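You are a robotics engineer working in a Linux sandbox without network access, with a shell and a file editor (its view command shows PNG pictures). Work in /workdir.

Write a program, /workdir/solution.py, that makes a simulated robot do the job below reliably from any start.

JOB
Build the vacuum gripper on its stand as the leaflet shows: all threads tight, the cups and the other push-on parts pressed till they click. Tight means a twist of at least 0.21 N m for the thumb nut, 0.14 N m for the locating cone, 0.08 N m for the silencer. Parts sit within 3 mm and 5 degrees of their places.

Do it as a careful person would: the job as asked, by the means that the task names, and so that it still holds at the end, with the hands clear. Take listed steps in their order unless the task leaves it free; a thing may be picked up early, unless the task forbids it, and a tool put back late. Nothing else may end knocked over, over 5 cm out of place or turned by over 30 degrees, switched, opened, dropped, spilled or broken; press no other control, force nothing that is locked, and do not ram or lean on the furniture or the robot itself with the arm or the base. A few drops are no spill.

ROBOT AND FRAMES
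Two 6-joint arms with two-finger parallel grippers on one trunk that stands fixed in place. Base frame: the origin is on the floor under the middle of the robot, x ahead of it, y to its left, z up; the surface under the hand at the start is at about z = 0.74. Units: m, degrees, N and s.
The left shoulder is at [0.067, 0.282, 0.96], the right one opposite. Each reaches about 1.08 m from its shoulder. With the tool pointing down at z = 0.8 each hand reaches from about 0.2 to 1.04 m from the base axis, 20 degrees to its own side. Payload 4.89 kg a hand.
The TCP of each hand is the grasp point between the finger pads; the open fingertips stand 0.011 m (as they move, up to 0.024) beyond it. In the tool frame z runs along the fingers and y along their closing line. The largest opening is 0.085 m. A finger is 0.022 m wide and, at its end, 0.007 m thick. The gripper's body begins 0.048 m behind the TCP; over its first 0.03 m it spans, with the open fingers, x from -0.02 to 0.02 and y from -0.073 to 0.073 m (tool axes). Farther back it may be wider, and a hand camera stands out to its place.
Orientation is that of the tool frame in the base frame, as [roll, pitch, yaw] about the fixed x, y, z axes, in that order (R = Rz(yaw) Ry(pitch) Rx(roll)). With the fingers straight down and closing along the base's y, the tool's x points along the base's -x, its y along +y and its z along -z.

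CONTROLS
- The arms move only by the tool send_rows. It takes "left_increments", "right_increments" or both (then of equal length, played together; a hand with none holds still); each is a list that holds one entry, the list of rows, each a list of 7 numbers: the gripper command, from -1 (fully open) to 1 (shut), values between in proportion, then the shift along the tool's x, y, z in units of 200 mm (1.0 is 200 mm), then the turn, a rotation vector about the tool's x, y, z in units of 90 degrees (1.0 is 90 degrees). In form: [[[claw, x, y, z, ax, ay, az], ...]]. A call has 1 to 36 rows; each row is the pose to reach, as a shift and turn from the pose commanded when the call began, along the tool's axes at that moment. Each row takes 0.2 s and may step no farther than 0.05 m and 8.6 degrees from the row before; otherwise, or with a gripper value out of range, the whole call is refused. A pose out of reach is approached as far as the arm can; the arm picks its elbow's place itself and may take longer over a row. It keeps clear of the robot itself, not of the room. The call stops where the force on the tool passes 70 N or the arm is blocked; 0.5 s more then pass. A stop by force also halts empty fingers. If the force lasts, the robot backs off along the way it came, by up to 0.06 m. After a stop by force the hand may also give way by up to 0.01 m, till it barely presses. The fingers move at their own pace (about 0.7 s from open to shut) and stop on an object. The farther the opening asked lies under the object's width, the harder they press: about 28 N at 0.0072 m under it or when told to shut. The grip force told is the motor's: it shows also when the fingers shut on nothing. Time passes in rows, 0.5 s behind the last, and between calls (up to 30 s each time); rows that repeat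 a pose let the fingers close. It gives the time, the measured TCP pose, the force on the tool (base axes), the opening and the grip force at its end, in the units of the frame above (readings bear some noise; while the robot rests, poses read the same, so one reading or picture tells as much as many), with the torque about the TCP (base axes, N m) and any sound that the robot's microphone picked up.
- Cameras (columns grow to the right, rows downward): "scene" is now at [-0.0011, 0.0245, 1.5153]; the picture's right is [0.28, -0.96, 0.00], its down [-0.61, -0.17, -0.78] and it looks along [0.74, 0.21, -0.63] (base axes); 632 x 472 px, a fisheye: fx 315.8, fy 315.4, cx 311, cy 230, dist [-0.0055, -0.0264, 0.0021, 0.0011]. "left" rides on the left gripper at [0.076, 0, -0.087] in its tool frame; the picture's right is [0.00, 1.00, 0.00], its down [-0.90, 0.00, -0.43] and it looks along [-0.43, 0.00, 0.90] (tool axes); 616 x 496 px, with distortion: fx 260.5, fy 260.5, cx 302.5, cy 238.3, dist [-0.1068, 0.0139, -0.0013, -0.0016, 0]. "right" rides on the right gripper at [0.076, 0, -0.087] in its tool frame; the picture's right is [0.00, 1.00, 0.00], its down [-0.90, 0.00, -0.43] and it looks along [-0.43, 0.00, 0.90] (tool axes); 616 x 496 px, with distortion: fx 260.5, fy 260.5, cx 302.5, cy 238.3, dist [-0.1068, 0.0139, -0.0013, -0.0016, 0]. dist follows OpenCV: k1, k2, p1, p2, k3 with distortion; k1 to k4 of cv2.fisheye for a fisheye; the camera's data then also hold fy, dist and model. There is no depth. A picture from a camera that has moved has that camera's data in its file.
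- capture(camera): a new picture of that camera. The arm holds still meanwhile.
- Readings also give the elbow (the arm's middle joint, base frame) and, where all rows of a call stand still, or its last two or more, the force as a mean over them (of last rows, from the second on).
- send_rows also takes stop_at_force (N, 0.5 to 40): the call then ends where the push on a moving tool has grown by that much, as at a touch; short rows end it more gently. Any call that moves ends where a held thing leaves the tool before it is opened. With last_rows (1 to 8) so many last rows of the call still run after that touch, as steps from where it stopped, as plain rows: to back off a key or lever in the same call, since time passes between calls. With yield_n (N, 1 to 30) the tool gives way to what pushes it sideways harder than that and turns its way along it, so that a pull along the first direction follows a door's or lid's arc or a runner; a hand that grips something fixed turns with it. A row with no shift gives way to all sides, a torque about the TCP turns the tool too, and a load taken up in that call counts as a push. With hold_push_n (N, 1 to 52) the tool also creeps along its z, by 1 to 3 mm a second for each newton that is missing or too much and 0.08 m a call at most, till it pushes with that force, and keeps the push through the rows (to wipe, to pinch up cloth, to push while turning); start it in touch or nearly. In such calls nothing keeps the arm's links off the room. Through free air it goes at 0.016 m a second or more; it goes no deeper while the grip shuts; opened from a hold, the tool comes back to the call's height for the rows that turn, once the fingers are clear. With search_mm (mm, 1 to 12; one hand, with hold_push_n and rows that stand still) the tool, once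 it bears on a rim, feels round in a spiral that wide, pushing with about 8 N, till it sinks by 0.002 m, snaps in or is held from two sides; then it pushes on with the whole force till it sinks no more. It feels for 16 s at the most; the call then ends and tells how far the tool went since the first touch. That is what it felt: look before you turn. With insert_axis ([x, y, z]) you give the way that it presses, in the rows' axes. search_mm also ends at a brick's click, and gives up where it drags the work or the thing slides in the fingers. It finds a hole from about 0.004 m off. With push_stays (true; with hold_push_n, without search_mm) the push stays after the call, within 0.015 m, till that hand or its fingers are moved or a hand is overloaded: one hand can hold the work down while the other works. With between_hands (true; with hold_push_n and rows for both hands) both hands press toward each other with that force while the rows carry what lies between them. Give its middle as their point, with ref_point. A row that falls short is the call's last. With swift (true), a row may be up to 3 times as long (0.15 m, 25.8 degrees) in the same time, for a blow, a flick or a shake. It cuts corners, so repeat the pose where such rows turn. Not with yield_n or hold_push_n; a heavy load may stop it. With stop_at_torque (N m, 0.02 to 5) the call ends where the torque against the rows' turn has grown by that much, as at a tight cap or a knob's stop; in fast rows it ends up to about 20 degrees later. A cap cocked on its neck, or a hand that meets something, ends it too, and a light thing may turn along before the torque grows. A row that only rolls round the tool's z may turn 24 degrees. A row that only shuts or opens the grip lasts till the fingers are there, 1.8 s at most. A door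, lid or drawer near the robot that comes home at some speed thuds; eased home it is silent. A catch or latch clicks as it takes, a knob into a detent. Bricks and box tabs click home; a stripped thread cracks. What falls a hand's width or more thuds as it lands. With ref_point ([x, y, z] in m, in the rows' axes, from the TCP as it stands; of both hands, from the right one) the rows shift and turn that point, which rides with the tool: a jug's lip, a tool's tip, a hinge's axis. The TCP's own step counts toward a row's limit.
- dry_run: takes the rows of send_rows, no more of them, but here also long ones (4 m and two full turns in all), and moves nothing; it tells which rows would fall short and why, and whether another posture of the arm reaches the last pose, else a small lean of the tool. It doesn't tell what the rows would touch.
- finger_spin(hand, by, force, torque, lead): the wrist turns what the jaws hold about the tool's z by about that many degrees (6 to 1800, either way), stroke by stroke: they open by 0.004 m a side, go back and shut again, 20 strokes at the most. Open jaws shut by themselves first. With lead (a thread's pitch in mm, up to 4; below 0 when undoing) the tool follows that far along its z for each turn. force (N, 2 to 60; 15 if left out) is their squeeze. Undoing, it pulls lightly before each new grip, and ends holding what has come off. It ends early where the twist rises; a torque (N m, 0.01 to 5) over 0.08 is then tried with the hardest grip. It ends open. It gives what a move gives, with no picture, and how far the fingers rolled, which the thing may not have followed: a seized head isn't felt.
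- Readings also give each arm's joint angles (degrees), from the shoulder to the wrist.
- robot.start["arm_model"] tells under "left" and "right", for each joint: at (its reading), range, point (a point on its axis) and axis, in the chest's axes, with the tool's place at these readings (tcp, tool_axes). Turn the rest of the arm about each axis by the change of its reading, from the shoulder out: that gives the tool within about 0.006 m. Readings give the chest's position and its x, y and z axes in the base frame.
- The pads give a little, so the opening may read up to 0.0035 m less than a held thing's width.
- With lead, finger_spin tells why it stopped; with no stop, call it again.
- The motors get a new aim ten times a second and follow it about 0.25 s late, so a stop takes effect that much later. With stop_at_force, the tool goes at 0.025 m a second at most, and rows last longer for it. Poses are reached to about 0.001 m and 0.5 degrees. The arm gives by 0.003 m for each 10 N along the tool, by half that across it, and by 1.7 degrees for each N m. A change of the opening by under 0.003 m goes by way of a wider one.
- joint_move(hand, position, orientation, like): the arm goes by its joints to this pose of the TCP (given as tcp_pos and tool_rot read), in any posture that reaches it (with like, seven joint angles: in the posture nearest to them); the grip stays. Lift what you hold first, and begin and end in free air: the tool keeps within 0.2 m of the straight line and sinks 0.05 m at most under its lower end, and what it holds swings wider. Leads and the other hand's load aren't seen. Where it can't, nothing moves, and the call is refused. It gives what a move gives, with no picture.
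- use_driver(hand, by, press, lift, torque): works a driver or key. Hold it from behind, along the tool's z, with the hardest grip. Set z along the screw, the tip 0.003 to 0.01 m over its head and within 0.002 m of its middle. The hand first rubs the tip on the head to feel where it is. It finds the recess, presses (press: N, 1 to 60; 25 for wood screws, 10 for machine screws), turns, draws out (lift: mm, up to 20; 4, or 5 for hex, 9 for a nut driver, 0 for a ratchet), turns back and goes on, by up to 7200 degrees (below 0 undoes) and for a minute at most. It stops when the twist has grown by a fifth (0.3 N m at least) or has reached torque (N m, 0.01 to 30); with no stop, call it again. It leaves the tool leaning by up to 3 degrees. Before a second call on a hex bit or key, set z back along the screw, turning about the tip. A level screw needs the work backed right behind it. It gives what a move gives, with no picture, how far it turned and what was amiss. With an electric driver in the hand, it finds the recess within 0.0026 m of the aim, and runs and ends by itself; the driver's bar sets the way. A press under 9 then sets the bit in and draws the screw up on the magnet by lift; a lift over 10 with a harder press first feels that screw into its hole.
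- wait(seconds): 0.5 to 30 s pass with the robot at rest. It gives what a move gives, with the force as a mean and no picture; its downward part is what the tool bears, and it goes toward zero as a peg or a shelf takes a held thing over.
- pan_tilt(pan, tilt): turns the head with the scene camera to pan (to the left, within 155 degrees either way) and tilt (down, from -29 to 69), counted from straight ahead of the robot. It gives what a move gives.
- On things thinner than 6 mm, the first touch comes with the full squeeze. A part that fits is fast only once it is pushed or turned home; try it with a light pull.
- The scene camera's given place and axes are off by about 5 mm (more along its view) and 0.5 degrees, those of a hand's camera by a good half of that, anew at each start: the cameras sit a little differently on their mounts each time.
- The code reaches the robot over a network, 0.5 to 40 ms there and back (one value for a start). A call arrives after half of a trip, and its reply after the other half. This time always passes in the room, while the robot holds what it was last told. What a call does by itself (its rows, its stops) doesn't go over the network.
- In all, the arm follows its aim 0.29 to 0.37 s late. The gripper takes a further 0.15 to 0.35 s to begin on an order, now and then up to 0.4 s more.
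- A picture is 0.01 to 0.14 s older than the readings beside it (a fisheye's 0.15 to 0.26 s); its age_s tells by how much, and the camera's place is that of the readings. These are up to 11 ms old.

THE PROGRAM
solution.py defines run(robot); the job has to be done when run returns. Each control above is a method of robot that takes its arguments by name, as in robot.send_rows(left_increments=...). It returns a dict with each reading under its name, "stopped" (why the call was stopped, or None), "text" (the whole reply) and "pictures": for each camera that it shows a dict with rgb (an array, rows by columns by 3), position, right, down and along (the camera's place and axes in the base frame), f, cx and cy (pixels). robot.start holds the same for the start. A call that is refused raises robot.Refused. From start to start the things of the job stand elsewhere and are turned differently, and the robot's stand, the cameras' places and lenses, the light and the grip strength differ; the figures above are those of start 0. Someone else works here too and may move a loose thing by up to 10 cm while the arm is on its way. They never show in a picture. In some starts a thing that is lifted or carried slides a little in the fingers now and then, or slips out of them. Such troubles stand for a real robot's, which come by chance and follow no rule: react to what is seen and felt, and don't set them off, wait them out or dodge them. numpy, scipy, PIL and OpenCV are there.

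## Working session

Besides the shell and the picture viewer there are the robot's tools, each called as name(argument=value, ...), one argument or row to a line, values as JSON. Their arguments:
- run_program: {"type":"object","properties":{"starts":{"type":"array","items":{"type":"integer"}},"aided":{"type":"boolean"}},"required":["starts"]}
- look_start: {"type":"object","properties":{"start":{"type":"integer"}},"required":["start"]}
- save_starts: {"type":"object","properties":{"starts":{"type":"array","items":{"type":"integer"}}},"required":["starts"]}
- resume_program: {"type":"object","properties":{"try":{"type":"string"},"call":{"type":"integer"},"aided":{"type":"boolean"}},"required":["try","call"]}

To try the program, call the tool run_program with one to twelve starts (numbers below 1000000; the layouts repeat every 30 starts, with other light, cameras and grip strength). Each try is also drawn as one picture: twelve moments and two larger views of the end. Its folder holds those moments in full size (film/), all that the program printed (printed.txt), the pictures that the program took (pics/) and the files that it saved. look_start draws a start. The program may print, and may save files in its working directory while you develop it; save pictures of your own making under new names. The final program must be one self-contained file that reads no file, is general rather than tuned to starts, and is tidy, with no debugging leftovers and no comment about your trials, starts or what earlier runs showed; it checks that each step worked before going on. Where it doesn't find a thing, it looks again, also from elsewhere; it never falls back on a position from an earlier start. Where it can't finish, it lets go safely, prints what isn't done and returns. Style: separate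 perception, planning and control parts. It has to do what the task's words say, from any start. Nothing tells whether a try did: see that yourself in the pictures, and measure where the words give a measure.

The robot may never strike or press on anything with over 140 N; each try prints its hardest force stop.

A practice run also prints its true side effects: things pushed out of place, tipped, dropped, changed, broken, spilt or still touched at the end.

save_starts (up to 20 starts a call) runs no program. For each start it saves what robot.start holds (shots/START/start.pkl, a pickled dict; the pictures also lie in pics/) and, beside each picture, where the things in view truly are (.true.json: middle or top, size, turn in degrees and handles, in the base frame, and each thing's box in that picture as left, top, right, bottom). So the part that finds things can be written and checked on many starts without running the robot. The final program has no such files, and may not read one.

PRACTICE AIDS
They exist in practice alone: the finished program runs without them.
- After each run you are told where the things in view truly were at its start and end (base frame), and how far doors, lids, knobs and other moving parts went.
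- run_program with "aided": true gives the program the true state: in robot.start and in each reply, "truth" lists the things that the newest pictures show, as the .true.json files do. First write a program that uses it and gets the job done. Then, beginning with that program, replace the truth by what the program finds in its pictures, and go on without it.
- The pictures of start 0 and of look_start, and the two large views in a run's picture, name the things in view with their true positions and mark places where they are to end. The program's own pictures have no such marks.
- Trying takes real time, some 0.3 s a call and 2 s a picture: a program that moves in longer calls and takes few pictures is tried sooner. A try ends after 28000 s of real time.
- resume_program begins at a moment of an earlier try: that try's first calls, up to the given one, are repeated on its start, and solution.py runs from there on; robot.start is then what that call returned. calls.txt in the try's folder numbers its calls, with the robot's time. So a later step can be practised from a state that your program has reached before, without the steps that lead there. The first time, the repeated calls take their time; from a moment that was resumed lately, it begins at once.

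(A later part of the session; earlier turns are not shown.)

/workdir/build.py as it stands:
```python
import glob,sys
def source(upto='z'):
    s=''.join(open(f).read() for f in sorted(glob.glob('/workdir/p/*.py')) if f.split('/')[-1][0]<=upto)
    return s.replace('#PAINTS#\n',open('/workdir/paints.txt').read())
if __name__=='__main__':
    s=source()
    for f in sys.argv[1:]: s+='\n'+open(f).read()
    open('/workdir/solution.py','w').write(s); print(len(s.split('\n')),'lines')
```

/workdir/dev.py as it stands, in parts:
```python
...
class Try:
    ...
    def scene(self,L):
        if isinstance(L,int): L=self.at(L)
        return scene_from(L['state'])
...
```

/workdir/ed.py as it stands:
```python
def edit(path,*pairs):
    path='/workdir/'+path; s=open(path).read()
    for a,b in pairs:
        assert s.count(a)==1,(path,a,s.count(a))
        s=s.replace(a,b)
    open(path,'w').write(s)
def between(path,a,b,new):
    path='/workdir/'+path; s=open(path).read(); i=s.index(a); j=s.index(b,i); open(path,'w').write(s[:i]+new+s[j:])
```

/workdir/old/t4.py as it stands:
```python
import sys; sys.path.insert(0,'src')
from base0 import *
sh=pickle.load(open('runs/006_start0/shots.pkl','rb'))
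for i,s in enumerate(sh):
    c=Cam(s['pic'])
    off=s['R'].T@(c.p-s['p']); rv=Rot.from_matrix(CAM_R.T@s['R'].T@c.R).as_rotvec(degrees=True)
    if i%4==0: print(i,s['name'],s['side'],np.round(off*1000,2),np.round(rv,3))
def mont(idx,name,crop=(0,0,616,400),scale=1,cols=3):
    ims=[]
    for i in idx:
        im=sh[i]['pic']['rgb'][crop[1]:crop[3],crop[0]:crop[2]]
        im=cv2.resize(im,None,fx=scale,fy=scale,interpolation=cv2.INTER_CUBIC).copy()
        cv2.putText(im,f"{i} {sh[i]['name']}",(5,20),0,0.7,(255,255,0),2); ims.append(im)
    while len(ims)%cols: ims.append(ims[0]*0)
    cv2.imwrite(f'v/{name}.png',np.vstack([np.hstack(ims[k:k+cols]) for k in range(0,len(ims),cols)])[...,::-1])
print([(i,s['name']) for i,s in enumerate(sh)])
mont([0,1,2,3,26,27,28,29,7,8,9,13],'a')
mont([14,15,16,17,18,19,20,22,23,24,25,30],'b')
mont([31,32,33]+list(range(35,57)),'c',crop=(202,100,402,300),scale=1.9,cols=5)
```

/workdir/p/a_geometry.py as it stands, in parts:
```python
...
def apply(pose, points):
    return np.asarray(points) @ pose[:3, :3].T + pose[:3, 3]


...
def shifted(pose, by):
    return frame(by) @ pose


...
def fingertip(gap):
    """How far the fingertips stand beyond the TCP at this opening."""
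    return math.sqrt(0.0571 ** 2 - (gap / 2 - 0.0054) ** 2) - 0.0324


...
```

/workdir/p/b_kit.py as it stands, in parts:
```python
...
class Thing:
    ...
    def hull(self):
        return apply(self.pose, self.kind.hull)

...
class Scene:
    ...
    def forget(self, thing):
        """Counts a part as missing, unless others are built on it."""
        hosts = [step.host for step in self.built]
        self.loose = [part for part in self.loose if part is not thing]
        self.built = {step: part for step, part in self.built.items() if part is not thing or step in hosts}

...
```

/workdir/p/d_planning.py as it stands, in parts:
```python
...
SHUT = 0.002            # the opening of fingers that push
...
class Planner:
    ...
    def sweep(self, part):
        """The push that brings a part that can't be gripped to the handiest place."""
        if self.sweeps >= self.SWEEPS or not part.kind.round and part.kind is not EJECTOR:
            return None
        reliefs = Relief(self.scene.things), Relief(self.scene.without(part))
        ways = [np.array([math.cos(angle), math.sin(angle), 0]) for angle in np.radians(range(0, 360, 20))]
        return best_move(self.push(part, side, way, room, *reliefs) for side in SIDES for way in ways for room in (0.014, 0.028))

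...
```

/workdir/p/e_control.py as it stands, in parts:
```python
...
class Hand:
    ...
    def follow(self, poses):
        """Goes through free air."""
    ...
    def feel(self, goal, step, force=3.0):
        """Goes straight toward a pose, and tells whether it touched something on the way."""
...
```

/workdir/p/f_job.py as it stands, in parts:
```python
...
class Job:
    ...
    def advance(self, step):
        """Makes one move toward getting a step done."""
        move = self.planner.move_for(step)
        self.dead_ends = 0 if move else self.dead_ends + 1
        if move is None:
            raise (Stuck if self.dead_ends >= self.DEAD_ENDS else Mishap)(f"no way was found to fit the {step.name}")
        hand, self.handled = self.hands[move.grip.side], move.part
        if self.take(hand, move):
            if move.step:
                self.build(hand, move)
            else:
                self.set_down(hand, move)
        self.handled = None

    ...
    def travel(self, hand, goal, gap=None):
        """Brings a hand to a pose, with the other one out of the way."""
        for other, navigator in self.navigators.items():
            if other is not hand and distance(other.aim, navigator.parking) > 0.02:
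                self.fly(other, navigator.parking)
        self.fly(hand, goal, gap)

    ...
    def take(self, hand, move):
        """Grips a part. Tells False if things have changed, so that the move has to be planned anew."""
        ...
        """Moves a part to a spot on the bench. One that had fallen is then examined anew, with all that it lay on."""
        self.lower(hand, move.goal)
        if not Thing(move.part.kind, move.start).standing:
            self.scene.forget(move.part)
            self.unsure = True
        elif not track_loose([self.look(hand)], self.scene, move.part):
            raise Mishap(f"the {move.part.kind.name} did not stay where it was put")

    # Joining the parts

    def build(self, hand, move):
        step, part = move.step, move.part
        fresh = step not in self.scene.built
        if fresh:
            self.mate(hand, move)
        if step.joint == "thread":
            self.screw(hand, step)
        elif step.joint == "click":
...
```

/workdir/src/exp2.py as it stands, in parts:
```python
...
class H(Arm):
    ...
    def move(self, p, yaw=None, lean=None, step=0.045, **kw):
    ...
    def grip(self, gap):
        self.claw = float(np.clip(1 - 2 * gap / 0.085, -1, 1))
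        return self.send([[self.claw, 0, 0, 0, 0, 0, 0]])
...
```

```bash
cd /workdir && cat p/d_planning.py
```

```text
# ======================================================================================
# Planning
# ======================================================================================

FINGER_ROOM = 0.009     # how much wider than a part the fingers open
SHUT = 0.002            # the opening of fingers that push
LOOSE_TOP = 0.08        # an empty hand travels above the tallest loose part


@functools.cache
def hand_points(gap):
    """Points on the hand's outline, closest together at the fingertips."""
    points = []
    for box in gripper(gap) + CAMERA_HOUSING:
        step = 0.004 if box.high[2] > 0 else 0.008
        axes = [np.linspace(low, high, math.ceil((high - low) / step) + 1) for low, high in zip(box.low, box.high)]
        lattice = np.stack(np.meshgrid(*axes), axis=-1).reshape(-1, 3)
        points.append(lattice[np.isclose(lattice, box.high).any(1) | np.isclose(lattice, box.low)[:, :2].any(1)])
    return np.vstack(points)


def way_up(tool):
    """The steepest way up that keeps the fingers beside what is between them, per unit of height."""
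    way = UP - tool[2, 1] * tool[:3, 1]
    return way / way[2]


@dataclass(frozen=True)
class Grip:
    """One way of holding a part that rests at `tilt`. The closing line is turned by `turn` about the part's axis,
    and the tool by `pitch` about the closing line, counted from coming down along that axis.
    A `shallow` grip on a lying part leaves the hand room to lean."""
    kind: Kind
    side: str
    tilt: float
    turn: float
    pitch: float
    shallow: bool = False

    @property
    def width(self):
        return 2 * self.kind.high[0] if self.turn % 180 else self.kind.width

    @property
    def opening(self):
        return min(self.width + FINGER_ROOM, FULL_OPENING)

    def tool(self):
        """The tool in the part's frame, with the fingertips clear of the bench."""
        kind, tip = self.kind, fingertip(self.width)
        tool = tool_pose((0, 0, 0), self.turn, self.pitch) @ frame((0, 0, 0.008 - tip))
        corners = apply(tool, [(x, 0, tip) for x in (-0.011, 0.011)])
        foot = max(kind.grip - 0.004, 0.003) if self.tilt else kind.grip
        along = (foot - corners[:, 2].min() if abs(self.pitch) <= 90 else kind.high[2] - 0.005 - corners[:, 2].max()) * UP
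        down = tool_pose((0, 0, 0), self.turn, math.copysign(min(self.tilt, 90), self.pitch))[:3, 2]
        deepest = kind.middle @ down + 0.0035 if self.shallow else (kind.hull @ down).max() - 0.0025
        too_deep = ((corners + along) @ down).max() - deepest
        return shifted(tool, along - max(too_deep, 0) * down)

    def slant(self, tilt):
        """How far the tool is from upright while the part is at this tilt."""
        return abs(abs(self.pitch) - abs(tilt))


@functools.cache
def grips_for(kind, tilt=0):
    turns = (0,) if kind.round else (90, 270) if tilt else (0, 180)
    grips = [Grip(kind, side, tilt, turn, pitch) for side in SIDES for turn in turns for pitch in range(-175, 181, 5)]
    if kind.round and tilt % 180:
        grips += [Grip(kind, side, tilt, 0, pitch, True) for side in SIDES for pitch in range(-120, 121, 10) if abs(pitch) >= 60]
    return [grip for grip in grips if grip.slant(tilt) <= 60 and grip.width < FULL_OPENING - 0.004]


def grips_on(part):
    return grips_for(part.kind, min(map(abs, part.kind.tilts), key=lambda tilt: abs(tilt - part.tilt)))


def alike(kind, pose):
    """The poses in which a part looks the same."""
    level = heading(np.cross(UP, pose[:3, 2]) @ pose[:3, :3])
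    turns = level + np.arange(0, 360, 6) if kind.round else (0, 180) if kind is CROSS_ARM else (0,)
    poses = np.array([pose @ frame(turn=(0, 0, turn)) for turn in turns])
    return np.vstack([poses, poses @ kind.end_for_end]) if kind is SPRING and pose[2, 2] < 0.7 else poses


@dataclass
class Move:
    """A part goes from `start` to `goal` in one grip: to the seat of `step`, or else to a spot on the bench."""
    part: Thing
    grip: Grip
    start: np.ndarray
    goal: np.ndarray
    cost: float
    step: Step = None


@dataclass
class Sweep:
    """The shut fingers come in from `entry` to `start`, behind a part, and push it along as far as `goal`."""
    part: Thing
    side: str
    entry: np.ndarray
    start: np.ndarray
    goal: np.ndarray
    cost: float


@functools.cache
def pushing_poses():
    """The tool in all its leans and turns, with its shut fingertips just over the origin."""
    leans = [(0, 0), *itertools.product((15, 30, 45, 60), range(0, 360, 30))]
    tools = np.array([tool_pose((0, 0, 0), yaw, pitch) @ frame(turn=(0, 0, roll)) @ frame((0, 0, -fingertip(SHUT)))
                      for pitch, yaw in leans for roll in range(0, 360, 30)])
    tips = hand_points(SHUT)[hand_points(SHUT)[:, 2] > 0]
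    tools[:, 2, 3] += 0.003 - apply_each(tools, tips)[..., 2].min(1)
    return tools


def first_move(plans, parts):
    return next((move for plan in plans for part in parts if (move := plan(part))), None)


def best_move(moves):
    return min(filter(None, moves), key=lambda move: move.cost, default=None)


def least_cost(ways):
    return min((cost for cost, _ in ways.values()), default=np.inf)


def cheapest(ways, extra=lambda grip: 0):
    """The few cheapest ways of each hand."""
    ranked = sorted(ways, key=lambda grip: ways[grip][0] + extra(grip))
    return {grip: ways[grip] for side in SIDES for grip in [grip for grip in ranked if grip.side == side][:4]}


class Planner:
    """Chooses what to move next, with which hand and grip, and where to."""

    DETOUR = 4.0    # the cost of setting a part down once more
    SWEEPS = 12

    def __init__(self, arms, scene):
        self.arms, self.scene = arms, scene
        self.failed, self.sweeps = [], 0
        self.site_clear = False

    def move_for(self, step):
        """The next move toward getting a step done. Fallen parts come first, then those that are in the way."""
        fallen = sorted((part for part in self.scene.loose if not part.standing), key=lambda part: -part.middle[2])
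        move = first_move((self.right_up, self.unblock, self.sweep), fallen)
        if move or step in self.scene.built:
            return move or self.in_place(step)
        if not self.site_clear:
            move = first_move((self.aside, self.unblock), [part for part in self.scene.loose if self.in_the_way(part)])
            self.site_clear = move is None
        parts = [part for part in self.scene.loose if part.kind is step.kind and part.standing]
        parts.sort(key=lambda part: distance(part.pose, self.scene.seat(step)))
        return move or first_move((lambda part: self.to_seat(part, step), self.unblock, self.sweep), parts)

    def ways(self, pose, relief, grips, step=None):
        """For each grip that works on a part at this pose: its cost, and the pose that the part counts as having."""
        threaded, found = step is not None and step.joint == "thread", {}
        grips = [grip for grip in grips if not (threaded and grip.pitch)]
        poses = alike(grips[0].kind, pose) if grips else None
        for grip in grips:
            arm, tools = self.arms[grip.side], poses @ grip.tool
            slant, lean = np.degrees(np.arccos(np.clip(-tools[:, 2, 2], -1, 1))), abs(tools[:, 2, 1])
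            slack, roll = np.minimum(arm.slack(tools), arm.slack(raised(tools, 0.05)) + 0.003), arm.roll(tools)
            costs = (slant / (20 if step else 30)) ** 2 + 5 * lean + 3 * grip.shallow + np.clip(1 - slack / 0.02, 0, 1) * 2
            costs += abs(roll - 150) / 100 if threaded else (roll / 170) ** 4 * 0.5 + abs(roll) / 900
            costs += self.tried(grip.side, tools)
            usable = (slant < 62) & (lean < 0.6) & (slack > 0.003) & arm.reaches(tools)
            costs[~usable] = np.inf
            index, settled = np.argsort(costs)[:usable.sum()], []
            while len(index) and costs[index[0]] < costs[settled].min(initial=np.inf):
                batch, index = index[:8], index[8:]
                costs[batch] += self.crowding(grip, tools[batch], relief)
                settled += list(batch)
            best = min(settled, key=costs.__getitem__, default=0)
            if np.isfinite(costs[best]) and self.slips_over(grip, poses[best]):
                found[grip] = float(costs[best]), poses[best]
        return found

    def tried(self, side, tools):
        """The cost of trying again what has failed."""
        return sum(2 * (np.linalg.norm((tools - tool)[:, :3] * (1, 1, 1, 20), axis=(1, 2)) < 0.6) for hand, tool in self.failed if hand == side)

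    def crowding(self, grip, tools, relief):
        """The cost of bringing the open hand so near to other things."""
        points = hand_points(grip.opening)
        hand = apply_each(tools, points)
        cells = relief.cells(hand)
        overlaps = [relief.tops(cells, margin) - hand[..., 2] for margin in (0.002, 0.004, 0.008, 0.014)]
        costs = sum(np.where(overlap.max(1) > -0.001, cost, 0) for overlap, cost in zip(overlaps, (np.inf, 3, 1, 0.3)))
        costs += 2 * (overlaps[-1][:, points[:, 2] < -0.05].max(1) > -0.012)
        return costs + np.where(relief.overlap(self.arms[grip.side].underside(tools), 0.014) > -0.005, np.inf, 0)

    @staticmethod
    def slips_over(grip, pose):
        """Whether the open hand comes down over the part without meeting it."""
        tool = pose @ grip.tool
        return np.isinf(Thing(grip.kind, pose).depth(apply(tool, hand_points(grip.opening)), way_up(tool), 0.001)).all()

    def picks(self, part, *ignored):
        return self.ways(part.pose, Relief(self.scene.without(part, *ignored)), grips_on(part))

    def at_seat(self, step, part):
        seat = raised(self.scene.seat(step), 0.007 if step.kind is CROSS_ARM else 0.001)
        return self.ways(seat, Relief(self.scene.without(part)), grips_for(step.kind), step)

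    def headroom(self, tool, gap, part):
        """How far the hand can sink from this pose before its fingers meet anything but the part."""
        return -Relief(self.scene.without(part)).overlap(apply(tool, hand_points(round(gap, 3))), 0.002)

    def in_place(self, step):
        """A grip on a part that is on its pin already."""
        part = self.scene.built[step]
        return best_move(Move(part, grip, shifted(pose, (part.pose - pose)[:3, 3]), pose, cost, step)
                         for grip, (cost, pose) in self.at_seat(step, part).items())

    def to_seat(self, part, step):
        """Brings a part to its seat, or to a spot from which another grip does that better."""
        picks, onward = self.picks(part), self.at_seat(step, part)
        direct = best_move(Move(part, grip, pose, onward[grip][1], cost + onward[grip][0], step)
                           for grip, (cost, pose) in picks.items() if grip in onward)
        if direct and direct.cost < self.DETOUR + least_cost(onward):
            return direct
        return best_move((direct, self.to_bench(part, 0, picks, onward, self.scene.seat(step))))

    def right_up(self, part):
        """Stands a fallen part on the bench, or else lays it where it can be stood up."""
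        picks = self.picks(part)
        move = self.to_bench(part, 0, picks)
        if move or len(part.kind.tilts) == 1:
            return move
        tilt = part.kind.tilts[1]
        tipping = {grip: (0, None) for grip in grips_for(part.kind, tilt) if abs(grip.pitch) in (40, 45)}
        return self.to_bench(part, math.copysign(tilt, part.pose[2, 1]), picks, tipping)

    def aside(self, part, away_from=None):
        """Moves a part to a free spot, if possible one that is handy for its seat."""
        step = next(step for step in STEPS if step.kind is part.kind and step not in self.scene.built)
        picks = self.picks(part)
        return (self.to_bench(part, 0, picks, self.at_seat(step, part), self.scene.seat(step), away_from)
                or self.to_bench(part, 0, picks, away_from=away_from))

    def unblock(self, part):
        """Moves a neighbour that hinders taking a part."""
        others = sorted((other for other in self.scene.loose if other is not part and other.standing), key=lambda other: distance(other.pose, part.pose))
        others = [other for other in others[:6] if distance(other.pose, part.pose) < 0.3]
        others.sort(key=lambda other: -len(self.picks(part, other)))
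        if len(self.picks(part, *others)) == len(self.picks(part)):
            return None
        return first_move([lambda other: self.aside(other, part)], others)

    def to_bench(self, part, tilt, picks, onward=None, bound_for=None, away_from=None):
        """The cheapest move to a free spot, from which one of the onward grips can take the part further."""
        picks = cheapest({grip: way for grip, way in picks.items() if grip.slant(tilt) <= 60}, lambda grip: (grip.slant(tilt) / 30) ** 2)
        if not picks or onward == {}:
            return None
        onward, moves = cheapest(onward or {}), []
        relief = Relief(self.scene.without(part) + self.scene.to_come(part.kind))
        for remoteness, spot in self.spots(part, tilt, relief, (picks, onward), bound_for, away_from):
            puts = self.ways(spot, relief, picks)
            takes = self.ways(spot, relief, onward) if puts else {}
            further = min((cost + onward[grip][0] for grip, (cost, _) in takes.items()), default=np.inf if onward else 0)
            if puts and np.isfinite(further):
                moves.append(best_move(Move(part, grip, picks[grip][1], pose, picks[grip][0] + cost + further + remoteness + self.DETOUR)
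                                       for grip, (cost, pose) in puts.items()))
            if len(moves) >= (5 if part.kind.round and not tilt else 20):
                break
        return best_move(moves)

    def spots(self, part, tilt, relief, grip_sets, bound_for, away_from):
        """Free places on the bench, the handiest first, each with its cost."""
        kind = part.kind
        places = np.array([(x, y, TABLE) for x in np.arange(0.62, 1.0, 0.02) for y in np.arange(-0.7, 0.7, 0.02)])
        room, inland = relief.room(places) - kind.high[1], self.scene.inland(places)
        costs = np.linalg.norm(places - part.middle, axis=1) + 40 * np.maximum(0.06 - room, 0) + 15 * np.maximum(0.1 - inland, 0)
        costs += np.linalg.norm(places - bound_for[:3, 3], axis=1) if bound_for is not None else 0
        tools = tool_poses(np.c_[places + 0.04 * UP, 0 * places])
        for grips in filter(None, grip_sets):
            costs += 40 * np.maximum(0.025 - np.max([self.arms[side].slack(tools) for side in {grip.side for grip in grips}], axis=0), 0)
        usable = (room > 0.015) & (inland > 0.035)
        if away_from is not None:
            usable &= np.linalg.norm(places - away_from.middle, axis=1) > distance(part.pose, away_from.pose) + 0.1
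        costs[~usable] = np.inf
        for _ in range(40):
            best = costs.argmin()
            if not np.isfinite(costs[best]):
                return
            for turn in (0,) if kind.round and not tilt else range(0, 360, 30):
                spot = Thing(kind, frame(places[best], (0, 0, turn)) @ kind.resting(tilt))
                if relief.overlap(spot.footprint, 0.014) < 0 and self.scene.inland(spot.footprint).min() > 0.01:
                    yield costs[best], spot.pose
            costs[np.linalg.norm(places - places[best], axis=1) < 0.03] = np.inf

    def awkwardness(self, places, relief):
        """The cost of gripping something at these places."""
        tools = tool_poses(np.c_[places[:, :2], np.full(len(places), TABLE + 0.04), 0 * places])
        slack = np.max([arm.slack(tools) for arm in self.arms.values()], axis=0)
        return 60 * np.maximum(0.07 - relief.room(places), 0) + 30 * np.maximum(-slack, 0) + 60 * np.maximum(0.1 - self.scene.inland(places), 0)

    def sweep(self, part):
        """The push that brings a part that can't be gripped to the handiest place."""
        if self.sweeps >= self.SWEEPS or not part.kind.round and part.kind is not EJECTOR:
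            return None
        reliefs = Relief(self.scene.things), Relief(self.scene.without(part))
        ways = [np.array([math.cos(angle), math.sin(angle), 0]) for angle in np.radians(range(0, 360, 20))]
        return best_move(self.push(part, side, way, room, *reliefs) for side in SIDES for way in ways for room in (0.014, 0.028))

    def push(self, part, side, way, room, with_part, without):
        """The best push along a way, for fingertips that start so far behind the part."""
        arm, hull = self.arms[side], part.hull
        behind = part.middle + way * (((hull - part.middle) @ way).min() - room)
        starts = frame((*behind[:2], max(hull[:, 2].min(), TABLE))) @ pushing_poses()
        starts = starts[arm.reaches(starts)]
        for back in (0, 0.06, 0.015, 0.03, 0.045):
            starts = starts[self.is_free(arm, starts @ frame((0, 0, -back)), with_part, back == 0.06)]
        best = None
        for length in np.arange(0.01, 0.19, 0.01):
            pushed = way * max(length - room + 0.008, 0)
            starts = starts[self.is_free(arm, frame(way * length) @ starts, without)]
            if not len(starts) or without.meets(hull + pushed, -0.002).mean() > 0.1:
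                break
            if length > room:
                costs = self.awkwardness((part.middle + pushed)[None], without) + 3 * length + starts[:, 2, 2] + self.tried(side, starts)
                start = starts[costs.argmin()]
                best = best_move((best, Sweep(part, side, start @ frame((0, 0, -0.06)), start, shifted(start, way * length), costs.min())))
        return best

    @staticmethod
    def is_free(arm, tools, relief, from_above=False):
        """Which poses the shut hand can take without touching anything."""
        free = arm.reaches(tools)
        for points in (hand_points(SHUT)[::15], hand_points(SHUT)):
            hand = apply_each(tools[free], points)
            free[free] = relief.overlap(hand, 0.004) < -MM if from_above else ~relief.meets(hand, 0.004).any(1)
        free[free] = relief.overlap(arm.underside(tools[free]), 0.014) < -0.005
        return free

    def in_the_way(self, part):
        """Whether a loose part would end up under the growing gripper, or be hemmed in by it."""
        if part.kind is BEAM or not part.standing or distance(part.pose, self.scene.stand.pose) > 0.35 + 2 * part.kind.radius:
            return False
        fixed, to_come = self.scene.without(*self.scene.loose), self.scene.to_come(part.kind)
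        if Relief(to_come).overlap(part.footprint, 0.008) > 0:
            return True
        later, grips = Relief(fixed + to_come), grips_for(part.kind)
        if least_cost(self.ways(part.pose, later, [grip for grip in grips if not grip.pitch])) < self.DETOUR:
            return False
        return least_cost(self.ways(part.pose, later, grips)) > least_cost(self.ways(part.pose, Relief(fixed), grips)) + self.DETOUR


class Navigator:
    """Chooses one hand's viewpoints and its ways through the air."""

    def __init__(self, arm, scene):
        self.arm, self.scene = arm, scene
        self.parking = tool_pose((0.45, 0.6 * arm.outward, 1.05), 0)

    def facing(self, place, turn, pitch=0.0):
        """The tool at a place, turned from the arm's own direction."""
        return self.arm.drawn_in(tool_pose(place, self.arm.azimuth(tool_pose(place, 0)) + turn, pitch), 0.01)

    def over_bench(self, attempt):
        """Poses from which the hand sees its half of the bench; other ones at each attempt."""
        outward = self.arm.outward
        if attempt == 0:
            return ([tool_pose((0.76, y * outward, 0.97), 0) for y in (0.55, 0.33, 0.11)]
                    + [tool_pose((0.95, y * outward, 0.96), 0, 18) for y in (0.11, 0.33, 0.55)])
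        places = [(0.68, 0.6), (0.68, 0.35), (0.68, 0.1), (0.86, 0.0), (0.88, 0.25), (0.88, 0.5)]
        return [self.facing((x, y * outward, 0.98), 120 * (-1) ** attempt) for x, y in places]

    def round_stand(self):
        place = self.scene.stand.pose[:3, 3] + (-0.035, 0, 0.17)
        return [self.facing(place, turn * self.arm.outward) for turn in (-135, -45, 45, 135)]

    def round_about(self, thing):
        """Poses from which the hand sees a thing closely, from its sides."""
        relief, points = Relief([*self.scene.things, thing]), hand_points(FULL_OPENING)
        poses = np.array([self.facing(thing.middle + 0.075 * UP, turn, 25) for turn in (-100, -35, 35, 100)])
        for _ in range(3):
            poses[:, 2, 3] += np.maximum(self.lift(poses, points, relief, LOOSE_TOP), 0)
            poses = self.arm.drawn_in(poses, 0.01)
        return poses

    def lift(self, tools, points, relief, floor, room=0.02):
        """By how much each pose has to rise for the wrist and the points on the tool to pass over all things."""
        hand = apply_each(tools, points)
        return np.max([relief.overlap(hand, 0.018) + room, relief.overlap(self.arm.underside(tools), 0.024) + 0.012,
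                       TABLE + floor - hand[..., 2].min(1)], axis=0)

    def curve(self, start, goal, bend):
        """Poses from start to goal, on a curve that `bend` draws aside after its start and before its end."""
        ends = np.array([self.arm.coordinates(start), self.arm.coordinates(goal)])
        length = distance(start, goal) + np.linalg.norm(bend, axis=1).sum() / 3
        share = np.linspace(0, 1, 2 + int(max(length / 0.022, abs(ends[1, 3:] - ends[0, 3:]).max() / 7.5)))[:, None]
        rows = (1 - share) * ends[0] + share * ends[1]
        rows[:, :2] += 3 * share * (1 - share) * ((1 - share) * bend[0] + share * bend[1])
        bearing = np.degrees(np.arctan2(rows[:, 1] - self.arm.base[1], rows[:, 0] - self.arm.base[0]))
        rows[:, 3] += bearing - np.linspace(bearing[0], bearing[-1], len(rows))
        return tool_poses(rows)

    def lifted(self, tools, points, relief, floor, slope, room=0.02):
        """The poses, high enough to pass over all things and no steeper than the slope."""
        along = np.cumsum(np.linalg.norm(np.diff(tools[:, :2, 3], axis=0, prepend=tools[:1, :2, 3]), axis=1))
        least, tools = tools[:, 2, 3].copy(), tools.copy()
        least[1:-1] *= floor > 0
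        for _ in range(2):
            reached = self.arm.drawn_in(tools)
            least = np.maximum(least, reached[:, 2, 3] + self.lift(reached, points, relief, floor, room))
            tools[:, 2, 3] = (least - slope * abs(along - along[:, None])).max(1)
        return self.arm.drawn_in(tools)

    def risk(self, way, load, relief):
        """What carrying risks along a way: more where the load is high, over other things or near the bench's edge."""
        points = apply_each(way, load)
        over_things = relief.tops(relief.cells(points), 0.018).max(1) > TABLE + MM
        exposure = 1 + (points[..., 2].min(1) - TABLE) / 0.02 + 3 * over_things + 200 * np.maximum(0.07 - self.scene.inland(points.mean(1)), 0)
        beyond_reach = (abs(self.arm.roll(way)) > self.arm.ROLL_LIMIT + 3) | (way[:, 1, 3] * self.arm.outward < -0.32)
        return (exposure + 100 * beyond_reach)[1:] @ np.maximum(np.linalg.norm(np.diff(way[:, :3, 3], axis=0), axis=1), 0.02)

    def route(self, start, goal, gap, part=None, hold=None):
        """Up, across and down: straight with an empty hand, and low over the bare bench with a load."""
        relief, points = Relief(self.scene.without(part)), hand_points(round(gap, 3))[::3]
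        if part is None:
            way = self.lifted(self.curve(start, goal, np.zeros((2, 2))), points, relief, LOOSE_TOP, 0.3)
            way = [*way[:-1:2], way[-1]]
        else:
            load, chance = apply(hold, part.kind.hull[::2]), np.random.default_rng(3)
            points, best = np.vstack([points, load]), (np.inf, np.zeros((2, 2)), None)
            for spread in [0, *np.geomspace(0.2, 0.04, 50)]:
                bend = best[1] + spread * chance.normal(size=(2, 2))
                way = self.lifted(self.curve(start, goal, bend), points, relief, 0, 0.7, part.kind.slide + 0.005)
                best = min(best, (self.risk(np.array([start, *way, goal]), load, relief), bend, way), key=lambda option: option[0])
            way = list(best[2])
        up, down = ([*self.arm.drawn_in(line(a, b, 0.025)), b] if np.linalg.norm((a - b)[:3, 3]) > 0.002 else []
                    for a, b in ((start, way[0]), (way[-1], goal)))
        return [*up, *way[1:], way[-1], *down[:-1], goal]
```

```bash
cd /workdir && cat p/e_control.py src/devhook.py t4.py t5.py
```

```text
# ======================================================================================
# Control
# ======================================================================================

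LIGHT_GRIP, FIRM_GRIP, HARDEST_GRIP = 14, 22, math.inf
PAD_GIVE = 0.0072 / 28      # per newton of the grip


class Mishap(Exception):
    """Something did not go as planned."""


class Hand:
    """Moves one hand, and keeps what it feels and hears.

    Rows count from the commanded pose, which no reading tells: `aim` estimates it and `doubt` is its variance.
    `part` is the thing in the fingers, `grip` the way it was taken and `hold` its pose in the tool's frame.
    `axis` is the place that the tool has lately turned round, and `play` how far the fingers shut before they press."""

    def __init__(self, robot, side):
        self.robot, self.side, self.arm = robot, side, Arm(robot.start, side)
        self.claw, self.play, self.heard, self.pops = -1.0, 0.0, [], []
        self.part = self.grip = self.hold = self.axis = None
        self._read(robot.start)
        self.aim, self.doubt = self.tool, 1.0
        self.camera = Camera(robot.start["pictures"][side], self.tool)

    def _read(self, reply):
        self.tool = frame(reply[f"{self.side}_tcp_pos"])
        self.tool[:3, :3] = Rotation.from_euler("xyz", reply[f"{self.side}_tool_rot"], degrees=True).as_matrix()
        self.gap, self.pinch = reply[f"{self.side}_finger_gap"], reply[f"{self.side}_gripper_force"]
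        self.twist = -np.dot(reply[f"{self.side}_moment"], self.tool[:3, 2])
        self.stopped = reply["stopped"] or ""
        self.heard += re.findall(r"\w+", " ".join(re.findall(r"heard: (.*)", reply["text"])))

    def _call(self, control, aim=None, **arguments):
        """Calls a control of the robot; `aim` is the commanded pose behind it, if nothing interferes."""
        try:
            reply = control(**arguments)
        except self.robot.Refused as refusal:
            raise Mishap(f"the robot refused: {refusal}") from refusal
        self._read(reply)
        if aim is None or self.stopped or np.linalg.norm((aim - self.tool)[:3, 3]) > 0.01:
            self.aim, self.doubt = self.tool, 1.0
        else:
            self.doubt += (np.linalg.norm((aim - self.aim)[:3, 3]) / 0.2) ** 2 + 0.05
            self.aim = aim
            if np.linalg.norm((aim - self.tool)[:3, 3]) < 0.002:
                self.doubt /= self.doubt + 1
                self._trust_reading(self.doubt)
        if self.part:
            part, self.part.pose = self.part, self.tool @ self.hold
            if self.gap < self.grip.width / 2 or "left the tool" in self.stopped:
                self.part = None
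                raise Mishap(f"the {part.kind.name} has left the fingers")
        if "pop" in self.heard:
            self.heard.clear()
            self.pops.append(self.tool)
            raise Mishap("a part was heard to pop off")
        return reply

    def _trust_reading(self, share):
        miss = inverse(self.aim) @ self.tool
        self.aim = self.aim @ frame(share * miss[:3, 3], share * turn_of(miss))

    def _rows(self, poses, **options):
        rows = [[self.claw, *(step[:3, 3] / 0.2).tolist(), *(turn_of(step) / 90).tolist()] for step in inverse(self.aim) @ np.array(poses)]
        self._call(self.robot.send_rows, None if {"hold_push_n", "yield_n"} & options.keys() else poses[-1], **{f"{self.side}_increments": [rows]}, **options)
        if "limit" in self.stopped:
            raise Mishap(f"the {self.side} hand ran into something")

    def follow(self, poses):
        """Goes through free air."""
        poses = [pose for a, b in zip([self.aim, *poses], poses) for pose in line(a, b, 0.046, 8.2)]
        for first in range(0, len(poses), 20):
            self._rows(poses[first:first + 20])
            if self.stopped:
                raise Mishap(f"the {self.side} hand was stopped: {self.stopped}")
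        if np.linalg.norm((poses[-1] - self.tool)[:3, 3]) > 0.015:
            raise Mishap(f"the {self.side} hand fell short")

    def settle(self, goal, marks, tolerance=0.0004):
        """Goes to a pose close by, till the marks (points in the tool's frame) stand right over their places."""
        for attempt in range(5):
            self._trust_reading(0.5 if attempt else 0.0)
            self.follow([goal])
            if np.linalg.norm((apply(self.tool, marks) - apply(goal, marks))[:, :2], axis=1).max() < tolerance:
                break

    def feel(self, goal, step, force=3.0):
        """Goes straight toward a pose, and tells whether it touched something on the way."""
        poses = line(self.aim, goal, step)
        for first in range(0, len(poses), 36):
            self._rows(poses[first:first + 36], stop_at_force=force)
            if self.stopped:
                return True
        return False

    def press(self, force, rows=4):
        """Pushes straight down."""
        self._rows([self.aim] * rows, hold_push_n=force, insert_axis=(-self.aim[2, :3]).tolist())

    def turn(self, by, pushing=False):
        """Screws on by some degrees, giving way to where the thread leads. Gives the twist at the end."""
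        self._rows(line(self.aim, self.aim @ frame(turn=(0, 0, by)), 1.0, 10), yield_n=1, **({"hold_push_n": 3} if pushing else {}))
        self.axis = self.axis + by / 240 * (self.tool[:3, 3] - self.axis)
        return self.twist

    def spin_to(self, goal):
        """Rolls the open fingers round to a pose that is nearly on the tool's axis."""
        ends = self.arm.coordinates(self.aim), self.arm.coordinates(goal)
        poses = tool_poses(np.linspace(*ends, 2 + int(abs(ends[1][3] - ends[0][3]) / 8))[1:])
        self.follow(list(poses))

    def squeeze(self, width, force):
        """Shuts the fingers on something of this width, and makes sure that it is between them. A light grip is tuned by its reading."""
        play = self.play
        for _ in range(3):
            self.claw = claw_for(width - force * PAD_GIVE - play)
            if force == HARDEST_GRIP:
                self._rows([self.aim])
            else:
                self._rows([self.aim] * 10, yield_n=1)
            if force > LIGHT_GRIP or abs(self.pinch - force) < 3:
                break
            play += (force - self.pinch) * PAD_GIVE
        if abs(self.gap - width) > 0.004 or self.pinch < 3:
            self.open_to(width + FINGER_ROOM)
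            raise Mishap("the fingers did not close on the part as they should")
        self.play = play

    def close_on(self, part, grip, force):
        """Takes hold of a part; the pads centre and align it along their closing line."""
        self.squeeze(grip.width, force)
        seen, hold = inverse(self.tool) @ part.pose, inverse(grip.tool)
        hold = frame(turn=(0, turn_of(seen @ grip.tool)[1], 0)) @ hold
        self.hold = shifted(hold, apply(seen, part.kind.middle) * (1, 0, 1) - apply(hold, part.kind.middle))
        self.part, self.grip = part, grip

    def open_to(self, gap):
        self.part, self.claw = None, claw_for(gap)
        self._rows([self.aim])

    def look(self):
        self._call(self.robot.wait, self.aim, seconds=0.5)
        return View(self.camera, self.robot.capture(camera=self.side)["pictures"][self.side]["rgb"], self.tool, self.gap)


def claw_for(gap):
    return float(np.clip(1 - 2 * gap / FULL_OPENING, -1, 1))

# ---------------- development hooks (not part of the final program) ----------------
import os, pickle, time, traceback
np.set_printoptions(suppress=True, linewidth=220)
DEV = dict(calls=0, time=0.0, truth=None, looks=[], tag='', job=None, start=int(re.search(r'start(\d+)', os.getcwd()).group(1)) if 'start' in os.getcwd() else -1)
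KN = {v: k for k, v in list(globals().items()) if isinstance(v, Kind)}
NAMES = {'gripper beam':BEAM,'cross arm':CROSS_ARM,'vacuum ejector':EJECTOR,'thumb nut':NUT,'silencer':SILENCER,'vacuum filter':FILTER,'air coupling':PLUG,'part sensor':SENSOR,'locating cone':CONE,'coil spring':SPRING,'bellows cup':CUP}
LOG = None
def log(*a):
    global LOG
    LOG = LOG or open('log.txt', 'w', buffering=1)
    print('%4d %6.1f' % (DEV['calls'], DEV['time']), *a, file=LOG)
_print = print
def print(*a, **k):
    if 'file' not in k:
        log('>>', *a)
        if str(a[0]).startswith('  '): return
    _print(*a, **k)
def state():
    job = DEV['job']; sc = job.scene; T = lambda t: t and (KN[t.kind], t.pose.copy())
    return dict(calls=DEV['calls'], bench=sc.bench and (sc.bench.kind.high, sc.bench.pose), stand=T(sc.stand), fixtures=[T(t) for t in sc.fixtures], loose=[T(t) for t in sc.loose],
                built={STEPS.index(s): T(t) for s, t in sc.built.items()}, done=[STEPS.index(s) for s in job.done], mounts={s: h.camera.mount.copy() for s, h in job.hands.items()},
                held={s: (T(h.part), h.hold) for s, h in job.hands.items() if h.part}, claws={s: h.claw for s, h in job.hands.items()})
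class Spy:
    def __init__(self, robot):
        self._r, self.start, self.Refused = robot, robot.start, robot.Refused
    def __getattr__(self, name):
        def call(**k):
            DEV['calls'] += 1
            try: r = getattr(self._r, name)(**k)
            except self.Refused as e:
                log('REFUSED', name, e); raise
            DEV['time'] = r.get('time_s', DEV['time'])
            if name == 'capture':
                DEV['truth'] = r.get('truth'); DEV['rgb'] = r['pictures'][k['camera']]['rgb']
            else:
                side = k.get('hand') or next((x[:-11] for x in k if x.endswith('_increments')), None)
                if side:
                    extra = [l for l in r['text'].split('\n') if not l.startswith(('left_', 'right_', 'chest', 'head', 'time_s', 'stops so far', 'left joints allow', 'right joints allow'))]
                    extra = [l.replace("; the commanded pose now lies on the row's line, as far along as the tool got", '').replace('the force on the tool changed by as much as was asked', 'F') for l in extra]
                    h = DEV['job'].hands[side]; d = ''
                    if h.part and DEV.get('step') and DEV['step'].kind is h.part.kind:
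                        t = frame(r[side + '_tcp_pos']); t[:3, :3] = Rotation.from_euler('xyz', r[side + '_tool_rot'], degrees=True).as_matrix()
                        d = 'd%s' % np.round((t @ h.hold - DEV['job'].scene.seat(DEV['step']))[:3, 3] / MM, 1)
                    log('    .', side[0], len(k[side + '_increments'][0]) if name == 'send_rows' else name, {x: y for x, y in k.items() if not x.endswith('_increments') and x not in ('hand', 'insert_axis')} or '',
                        np.round(np.array(r[side + '_tcp_pos']) / MM, 1), d, 'f', r[side + '_ft_force'], 'm', r[side + '_moment'] if DEV.get('moments') else r[side + '_moment'][2], 'g', round(r[side + '_finger_gap'] / MM, 1), 'N', r[side + '_gripper_force'], *extra)
            return r
        return call
def wrap_method(cls, name, before=None, after=None):
    f = getattr(cls, name)
    def g(self, *a, **k):
        if before: before(self, *a, **k)
        r = f(self, *a, **k)
        if after: after(self, r, *a, **k)
        return r
    setattr(cls, name, g)
def truth_near(part):
    T = [t for t in DEV['truth'] or [] if NAMES.get(t['name']) is part.kind]
    if not T: return ''
    t = min(T, key=lambda t: np.linalg.norm(t['centre'] - part.middle))
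    return 'truth-belief %s foot %.0f yaw %s/%.1f tilt %s' % (np.round((t['centre'] - part.middle)[:2] / MM, 1), (t['foot_top_z'][0] - part.hull[:, 2].min()) / MM, t['yaw'], heading(part.pose[:, 0]), t['tilt'])
def after_look(hand, view):
    with open('looks.pkl', 'ab') as f:
        pickle.dump(dict(call=DEV['calls'], tag=DEV['tag'], side=hand.side, tool=hand.tool, gap=hand.gap, truth=DEV['truth'], state=state(), step=DEV.get('step') and STEPS.index(DEV['step']), png=cv2.imencode('.png', DEV['rgb'])[1]), f)
wrap_method(Hand, 'look', after=after_look)
def tagger(name):
    def before(self, *a, **k): DEV['tag'] = name; log(' ', name)
    return before
for _n in ('survey', 'mate', 'screw', 'push_home', 'inspect', 'lower', 'let_go', 'finish', 'examine'): wrap_method(Job, _n, tagger(_n))
def before_advance(job, step):
    DEV['step'] = step; log('STEP', step.name, 'cpu %.0f' % time.process_time())
    with open('states.pkl', 'ab') as f: pickle.dump(state(), f)
wrap_method(Job, 'advance', before_advance)
def before_take(job, hand, move):
    DEV['tag'] = 'take'; DEV['was'] = move.part.pose
    log('  take', move.part.kind.name, np.round(move.start[:3, 3] / MM), 'tilt %.0f' % move.part.tilt, (move.grip.side, move.grip.tilt, move.grip.turn, move.grip.pitch), 'cost %.1f' % move.cost, 'to', move.step.name if move.step else (np.round(move.goal[:3, 3] / MM), round(Thing(move.part.kind, move.goal).tilt)))
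wrap_method(Job, 'take', before_take)
wrap_method(Hand, 'close_on', lambda h, part, *a: log('  close', 'moved', np.round((part.pose - DEV['was'])[:3, 3] / MM, 1), truth_near(part)))
def before_watch(job, hand, view, *a): DEV['was'] = hand.part.pose
def after_watch(job, r, hand, view, *a):
    d = inverse(hand.tool) @ hand.part.pose @ inverse(DEV['was']) @ hand.tool
    log('  load moved', np.round((hand.part.pose - DEV['was'])[:3, 3] / MM, 1), np.round(turn_of(d), 1), truth_near(hand.part), '| host', truth_near(job.scene.host(DEV['step'])) if DEV['tag'] == 'mate' else '')
wrap_method(Job, 'watch_load', before_watch, after_watch)
wrap_method(Job, 'inspect', after=lambda job, r, hand, step: log('  built', step.name, truth_near(job.scene.built[step])))
wrap_method(Job, 'survey', after=lambda job, r: log('  surveyed; lacking', [k.name for k in job.scene.lacking()], 'stand', np.round(job.scene.stand.pose[:2, 3] / MM, 1), round(heading(job.scene.stand.pose[:, 0]), 1), [(p.kind.name, round(p.tilt)) for p in job.scene.loose if not p.standing]))
_init = Job.__init__
def init(self, robot): _init(self, robot); DEV['job'] = self
Job.__init__ = init
_run = run
def run(robot):
    pickle.dump({k: v for k, v in robot.start.items() if k != 'truth'}, open('start.pkl', 'wb'))
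    try: _run(Spy(robot))
    except Exception: log(traceback.format_exc()); _print(traceback.format_exc()[-700:])
    import resource; log('END cpu %.0f mem %d' % (time.process_time(), resource.getrusage(resource.RUSAGE_SELF).ru_maxrss / 1024))

_on_pin = on_pin
def on_pin(views, others, step, seat):
    seen = _on_pin(views, others, step, seat); off = inverse(seat) @ seen.pose
    log('  on_pin', step.name, len(views), 'match %.2f' % match(views, seen, [seen, *others]), np.round(off[:3, 3] / MM, 1), np.round(turn_of(off), 1))
    return seen
_identify = identify
def identify(views, scene):
    part = _identify(views, scene)
    log('  identified', part and part.kind.name, part and (np.round(part.middle / MM), 'tilt %.0f' % part.tilt, part.standing, 'fit %.2f' % fit(views, part, scene.things), truth_near(part)), 'cpu %.0f' % time.process_time())
    return part
wrap_method(Job, 'examine', lambda job, s: log('  suspect', s.kind.name, np.round(s.middle / MM), 'tilt %.0f' % s.tilt, 'cpu %.0f' % time.process_time()))
def cap(job, mishap):
    DEV.setdefault('why', []).append(str(mishap))
    if DEV['why'][-4:].count(str(mishap)) >= 4 and 'left the f' not in str(mishap) or DEV['time'] > DEV.get('limit', 3400): print(mishap); raise Stuck('DEV cap')
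wrap_method(Job, 'note', cap)
wrap_method(Job, 'tighten', lambda *a: log('  tighten'))
from dev import *
fall=len(sys.argv)>2
for name in sys.argv[1].split(','):
    S,st=pickle.load(open(f'v/scene{name}.pkl','rb')); sc=scene_from(S); arms={s:Arm(st,s) for s in SIDES}; pl=Planner(arms,sc); nav={s:Navigator(arms[s],sc) for s in SIDES}
    t0=time.process_time(); tr=0; out=[]; rng=np.random.default_rng(int(name)); risk=0; rows=0; fell=set(); ways=[]
    for step in STEPS:
        for k in range(14):
            if fall and step not in fell and step.kind not in (BEAM,CROSS_ARM):
                fell.add(step); part=next(p for p in sc.loose if p.kind is step.kind)
                for _ in range(200):
                    tilt=rng.choice(step.kind.tilts[1:]); place=np.array([rng.uniform(.66,1.0),sc.stand.pose[1,3]+rng.uniform(-.4,.3),TABLE])
                    t=Thing(part.kind,frame(place,(0,0,rng.uniform(0,360)))@part.kind.resting(tilt))
                    if Relief(sc.without(part)).overlap(t.footprint,0.004)<0: break
                part.pose=t.pose; out.append(f'\n  [{part.kind.name} {tilt} at {place[0]:.2f},{place[1]-sc.stand.pose[1,3]:.2f}]')
            t1=time.process_time(); m=pl.move_for(step); dt=time.process_time()-t1
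            if m is None:
                out.append('STUCK:'+step.name)
                bad=[p for p in sc.loose if p.kind is step.kind]; p=min(bad,key=lambda p:p.standing); sc.loose.remove(p); p.pose=sc.seat(step); sc.built[step]=p; break
            g=m.grip; out.append(f'{m.part.kind.name[:4]}:{g.side[0]}{g.pitch}'+('' if m.step else f'>{Thing(g.kind,m.goal).tilt:.0f}')+(f'({dt:.0f}s)' if dt>3 else ''))
            t1=time.process_time(); hold=inverse(g.tool); goal=arms[g.side].drawn_in(raised(m.goal,(m.step.entry+.02) if m.step else .025)@g.tool,.001)
            r=np.array(nav[g.side].route(m.start@g.tool,goal,g.width,m.part,hold)); tr+=time.process_time()-t1
            risk+=nav[g.side].risk(r,apply(hold,g.kind.hull),Relief(sc.without(m.part))); rows+=len(r); ways.append(r@hold)
            assert abs(arms[g.side].roll(r)).max()<175 and arms[g.side].slack(r).min()>-0.001,(abs(arms[g.side].roll(r)).max(),arms[g.side].slack(r).min())
            m.part.pose=m.goal
            if len(ways)==1: first=Relief(sc.things).heights
            if m.step: m.part.pose=raised(m.goal,(sc.seat(step)-m.goal)[2,3]); sc.loose.remove(m.part); sc.built[step]=m.part; break
        else: out.append('LOOP'); break
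    print(name,len(ways),'moves, cpu %.0f routes %.0f risk %.1f rows %d'%(time.process_time()-t0,tr,risk,rows),' '.join(out))
    im=cv2.cvtColor(np.clip((np.maximum(first,Relief(sc.things).heights)-TABLE)*1500+40*(first>TABLE+.001),0,255).astype(np.uint8),cv2.COLOR_GRAY2BGR)
    for w in ways:
        for a,b in zip(w,w[1:]):
            h=(a[2,3]-TABLE)/.15; P=[tuple(((p[:2,3]-Relief.CORNER)/Relief.CELL).astype(int)[::-1].tolist()) for p in (a,b)]; cv2.line(im,*P,(0,int(255*(1-h)),int(min(255,400*h))),1)
    cv2.imwrite(f'v/route{name}.png',cv2.resize(im[130:480,100:850][::-1,::-1],None,fx=1.3,fy=1.3))
from dev import *
name=sys.argv[1]; N=int(sys.argv[2]); upto=int(sys.argv[3])
S,st=pickle.load(open(f'v/scene{name}.pkl','rb')); sc=scene_from(S); arms={s:Arm(st,s) for s in SIDES}; sc.loose=[]
for step in STEPS[:upto]: sc.built[step]=Thing(step.kind,sc.seat(step))
R=Relief(sc.things); rng=np.random.default_rng(0)
im=cv2.cvtColor(np.clip((R.heights-TABLE)*1500,0,255).astype(np.uint8),cv2.COLOR_GRAY2BGR); im=cv2.resize(im,None,fx=2,fy=2); n={}; tt=[]
px=lambda p:tuple(((p[:2]-Relief.CORNER)/Relief.CELL*2).astype(int)[::-1].tolist())
for k in range(N):
    kind=[SPRING,CUP,CONE,NUT,SILENCER][k%5]; place=np.array([rng.uniform(.72,1.03),sc.stand.pose[1,3]+rng.uniform(-.2,.2),TABLE])
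    t=Thing(kind,frame(place,(0,0,rng.uniform(0,360)))@kind.resting(kind.tilts[1]))
    if Relief(sc.fixtures+[sc.stand]).overlap(t.footprint,0.002)>0: continue
    P=[px(p) for p in apply(t.pose,[(0,0,0),(0,0,kind.high[2])])]; sc.loose=[t]; pl=Planner(arms,sc); c='x'
    for i in range(4):
        if pl.ways(t.pose,R,grips_on(t)): c=i; break
        t0=time.process_time(); m=pl.sweep(t); tt.append(time.process_time()-t0)
        if not m: c='none%d'%min(i,1); break
        way=(m.goal-m.start)[:3,3]; L=np.linalg.norm(way); way/=L; tip=apply(m.goal,(0,0,fingertip(SHUT))); d=max((tip@way+.008-(t.hull@way).min()),0)
        a=px(t.middle); t.pose=shifted(t.pose,way*d); cv2.line(im,a,px(t.middle),(255,150,0),1); pl.failed.append((m.side,m.start))
    n[c]=n.get(c,0)+1; cv2.line(im,*P,{0:(0,200,0),1:(0,220,255),2:(0,140,255),3:(0,140,255),'none0':(0,0,255)}.get(c,(255,0,255)),3)
y=int((sc.stand.pose[1,3]+.95)*1000); cv2.imwrite(f'v/route{name}.png',im[370:850,y-340:y+340][::-1,::-1]); print(n,np.mean(tt),np.max(tt),len(hand_points(SHUT)))
```

```bash
cd /workdir && cat > /tmp/e1.py <<'EOF'
from ed import *
edit('p/f_job.py',
('''        hand, self.handled = self.hands[move.grip.side], move.part
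        if self.take(hand, move):
            if move.step:
''','''        hand, self.handled = self.hands[move.side], move.part
        if isinstance(move, Sweep):
            self.sweep(hand, move)
        elif self.take(hand, move):
            if move.step:
'''),
('''    # Joining the parts
''','''    def sweep(self, hand, move):
        """Pushes a part out of a place where it can't be gripped. It is then looked for anew."""
        self.planner.failed.append((hand.side, move.start))
        self.planner.sweeps += 1
        self.travel(hand, move.entry, SHUT)
        if not hand.feel(move.start, 0.005, 4):
            hand.feel(move.goal, 0.004, 6)
            hand.follow([move.start])
        hand.follow([move.entry])
        self.scene.forget(move.part)
        self.unsure = True

    # Joining the parts
'''))
edit('p/d_planning.py',
('''    cost: float
    step: Step = None

''','''    cost: float
    step: Step = None

    @property
    def side(self):
        return self.grip.side

'''))
edit('t4.py',
('''            g=m.grip; out''','''            if isinstance(m,Sweep):
                t=m.part; way=(m.goal-m.start)[:3,3]; way/=np.linalg.norm(way); tip=apply(m.goal,(0,0,fingertip(SHUT))); d=max((tip@way+.008-(t.hull@way).min()),0)
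                t.pose=shifted(t.pose,way*d); pl.failed.append((m.side,m.start)); out.append('sweep(%.0fs)'%dt); continue
            g=m.grip; out'''))
EOF
PYTHONPATH=. python /tmp/e1.py && python build.py src/devhook.py && (time python t4.py 32,33,35) 2>&1 | tail -20
```

```text
2178 lines
32 23 moves, cpu 23 routes 8 risk 70.9 rows 593 cup:r0>0(3s) beam:l15 cros:l20 cros:l0 thum:r0 thum:r0>0 thum:l0 ejec:r0 sile:r0 filt:r5 plug:r10 sens:r0 cone:r0 cone:r30>0 cone:l0 spri:r10 spri:r0 spri:l20 spri:l0 cup:r10 cup:r0 cup:r25 cup:r0
33 23 moves, cpu 28 routes 9 risk 69.5 rows 587 sile:r0>0 spri:r0>0 beam:r5 cros:l20 cros:l0 thum:r0 thum:l0 ejec:r35 sile:r0 filt:r15 plug:r10 sens:r0 cone:r0 cone:r0>0 cone:l0 spri:r10 spri:r0 spri:l20 spri:r0 cup:r10 cup:r0 cup:r25 cup:r0
35 24 moves, cpu 23 routes 8 risk 79.6 rows 614 cup:r0>0 beam:l-5 cros:l5 cros:l0 thum:r0 thum:r5>0 thum:l0 ejec:r25 sile:r5>0 sile:l0 filt:r10 plug:l0 sens:r5 cone:r0 cone:r0>0 cone:l0 spri:r20 spri:l20 spri:l10 spri:r10 cup:r0 cup:l20 cup:l10 cup:r20

real	1m15.761s
user	1m14.174s
sys	0m0.967s
```

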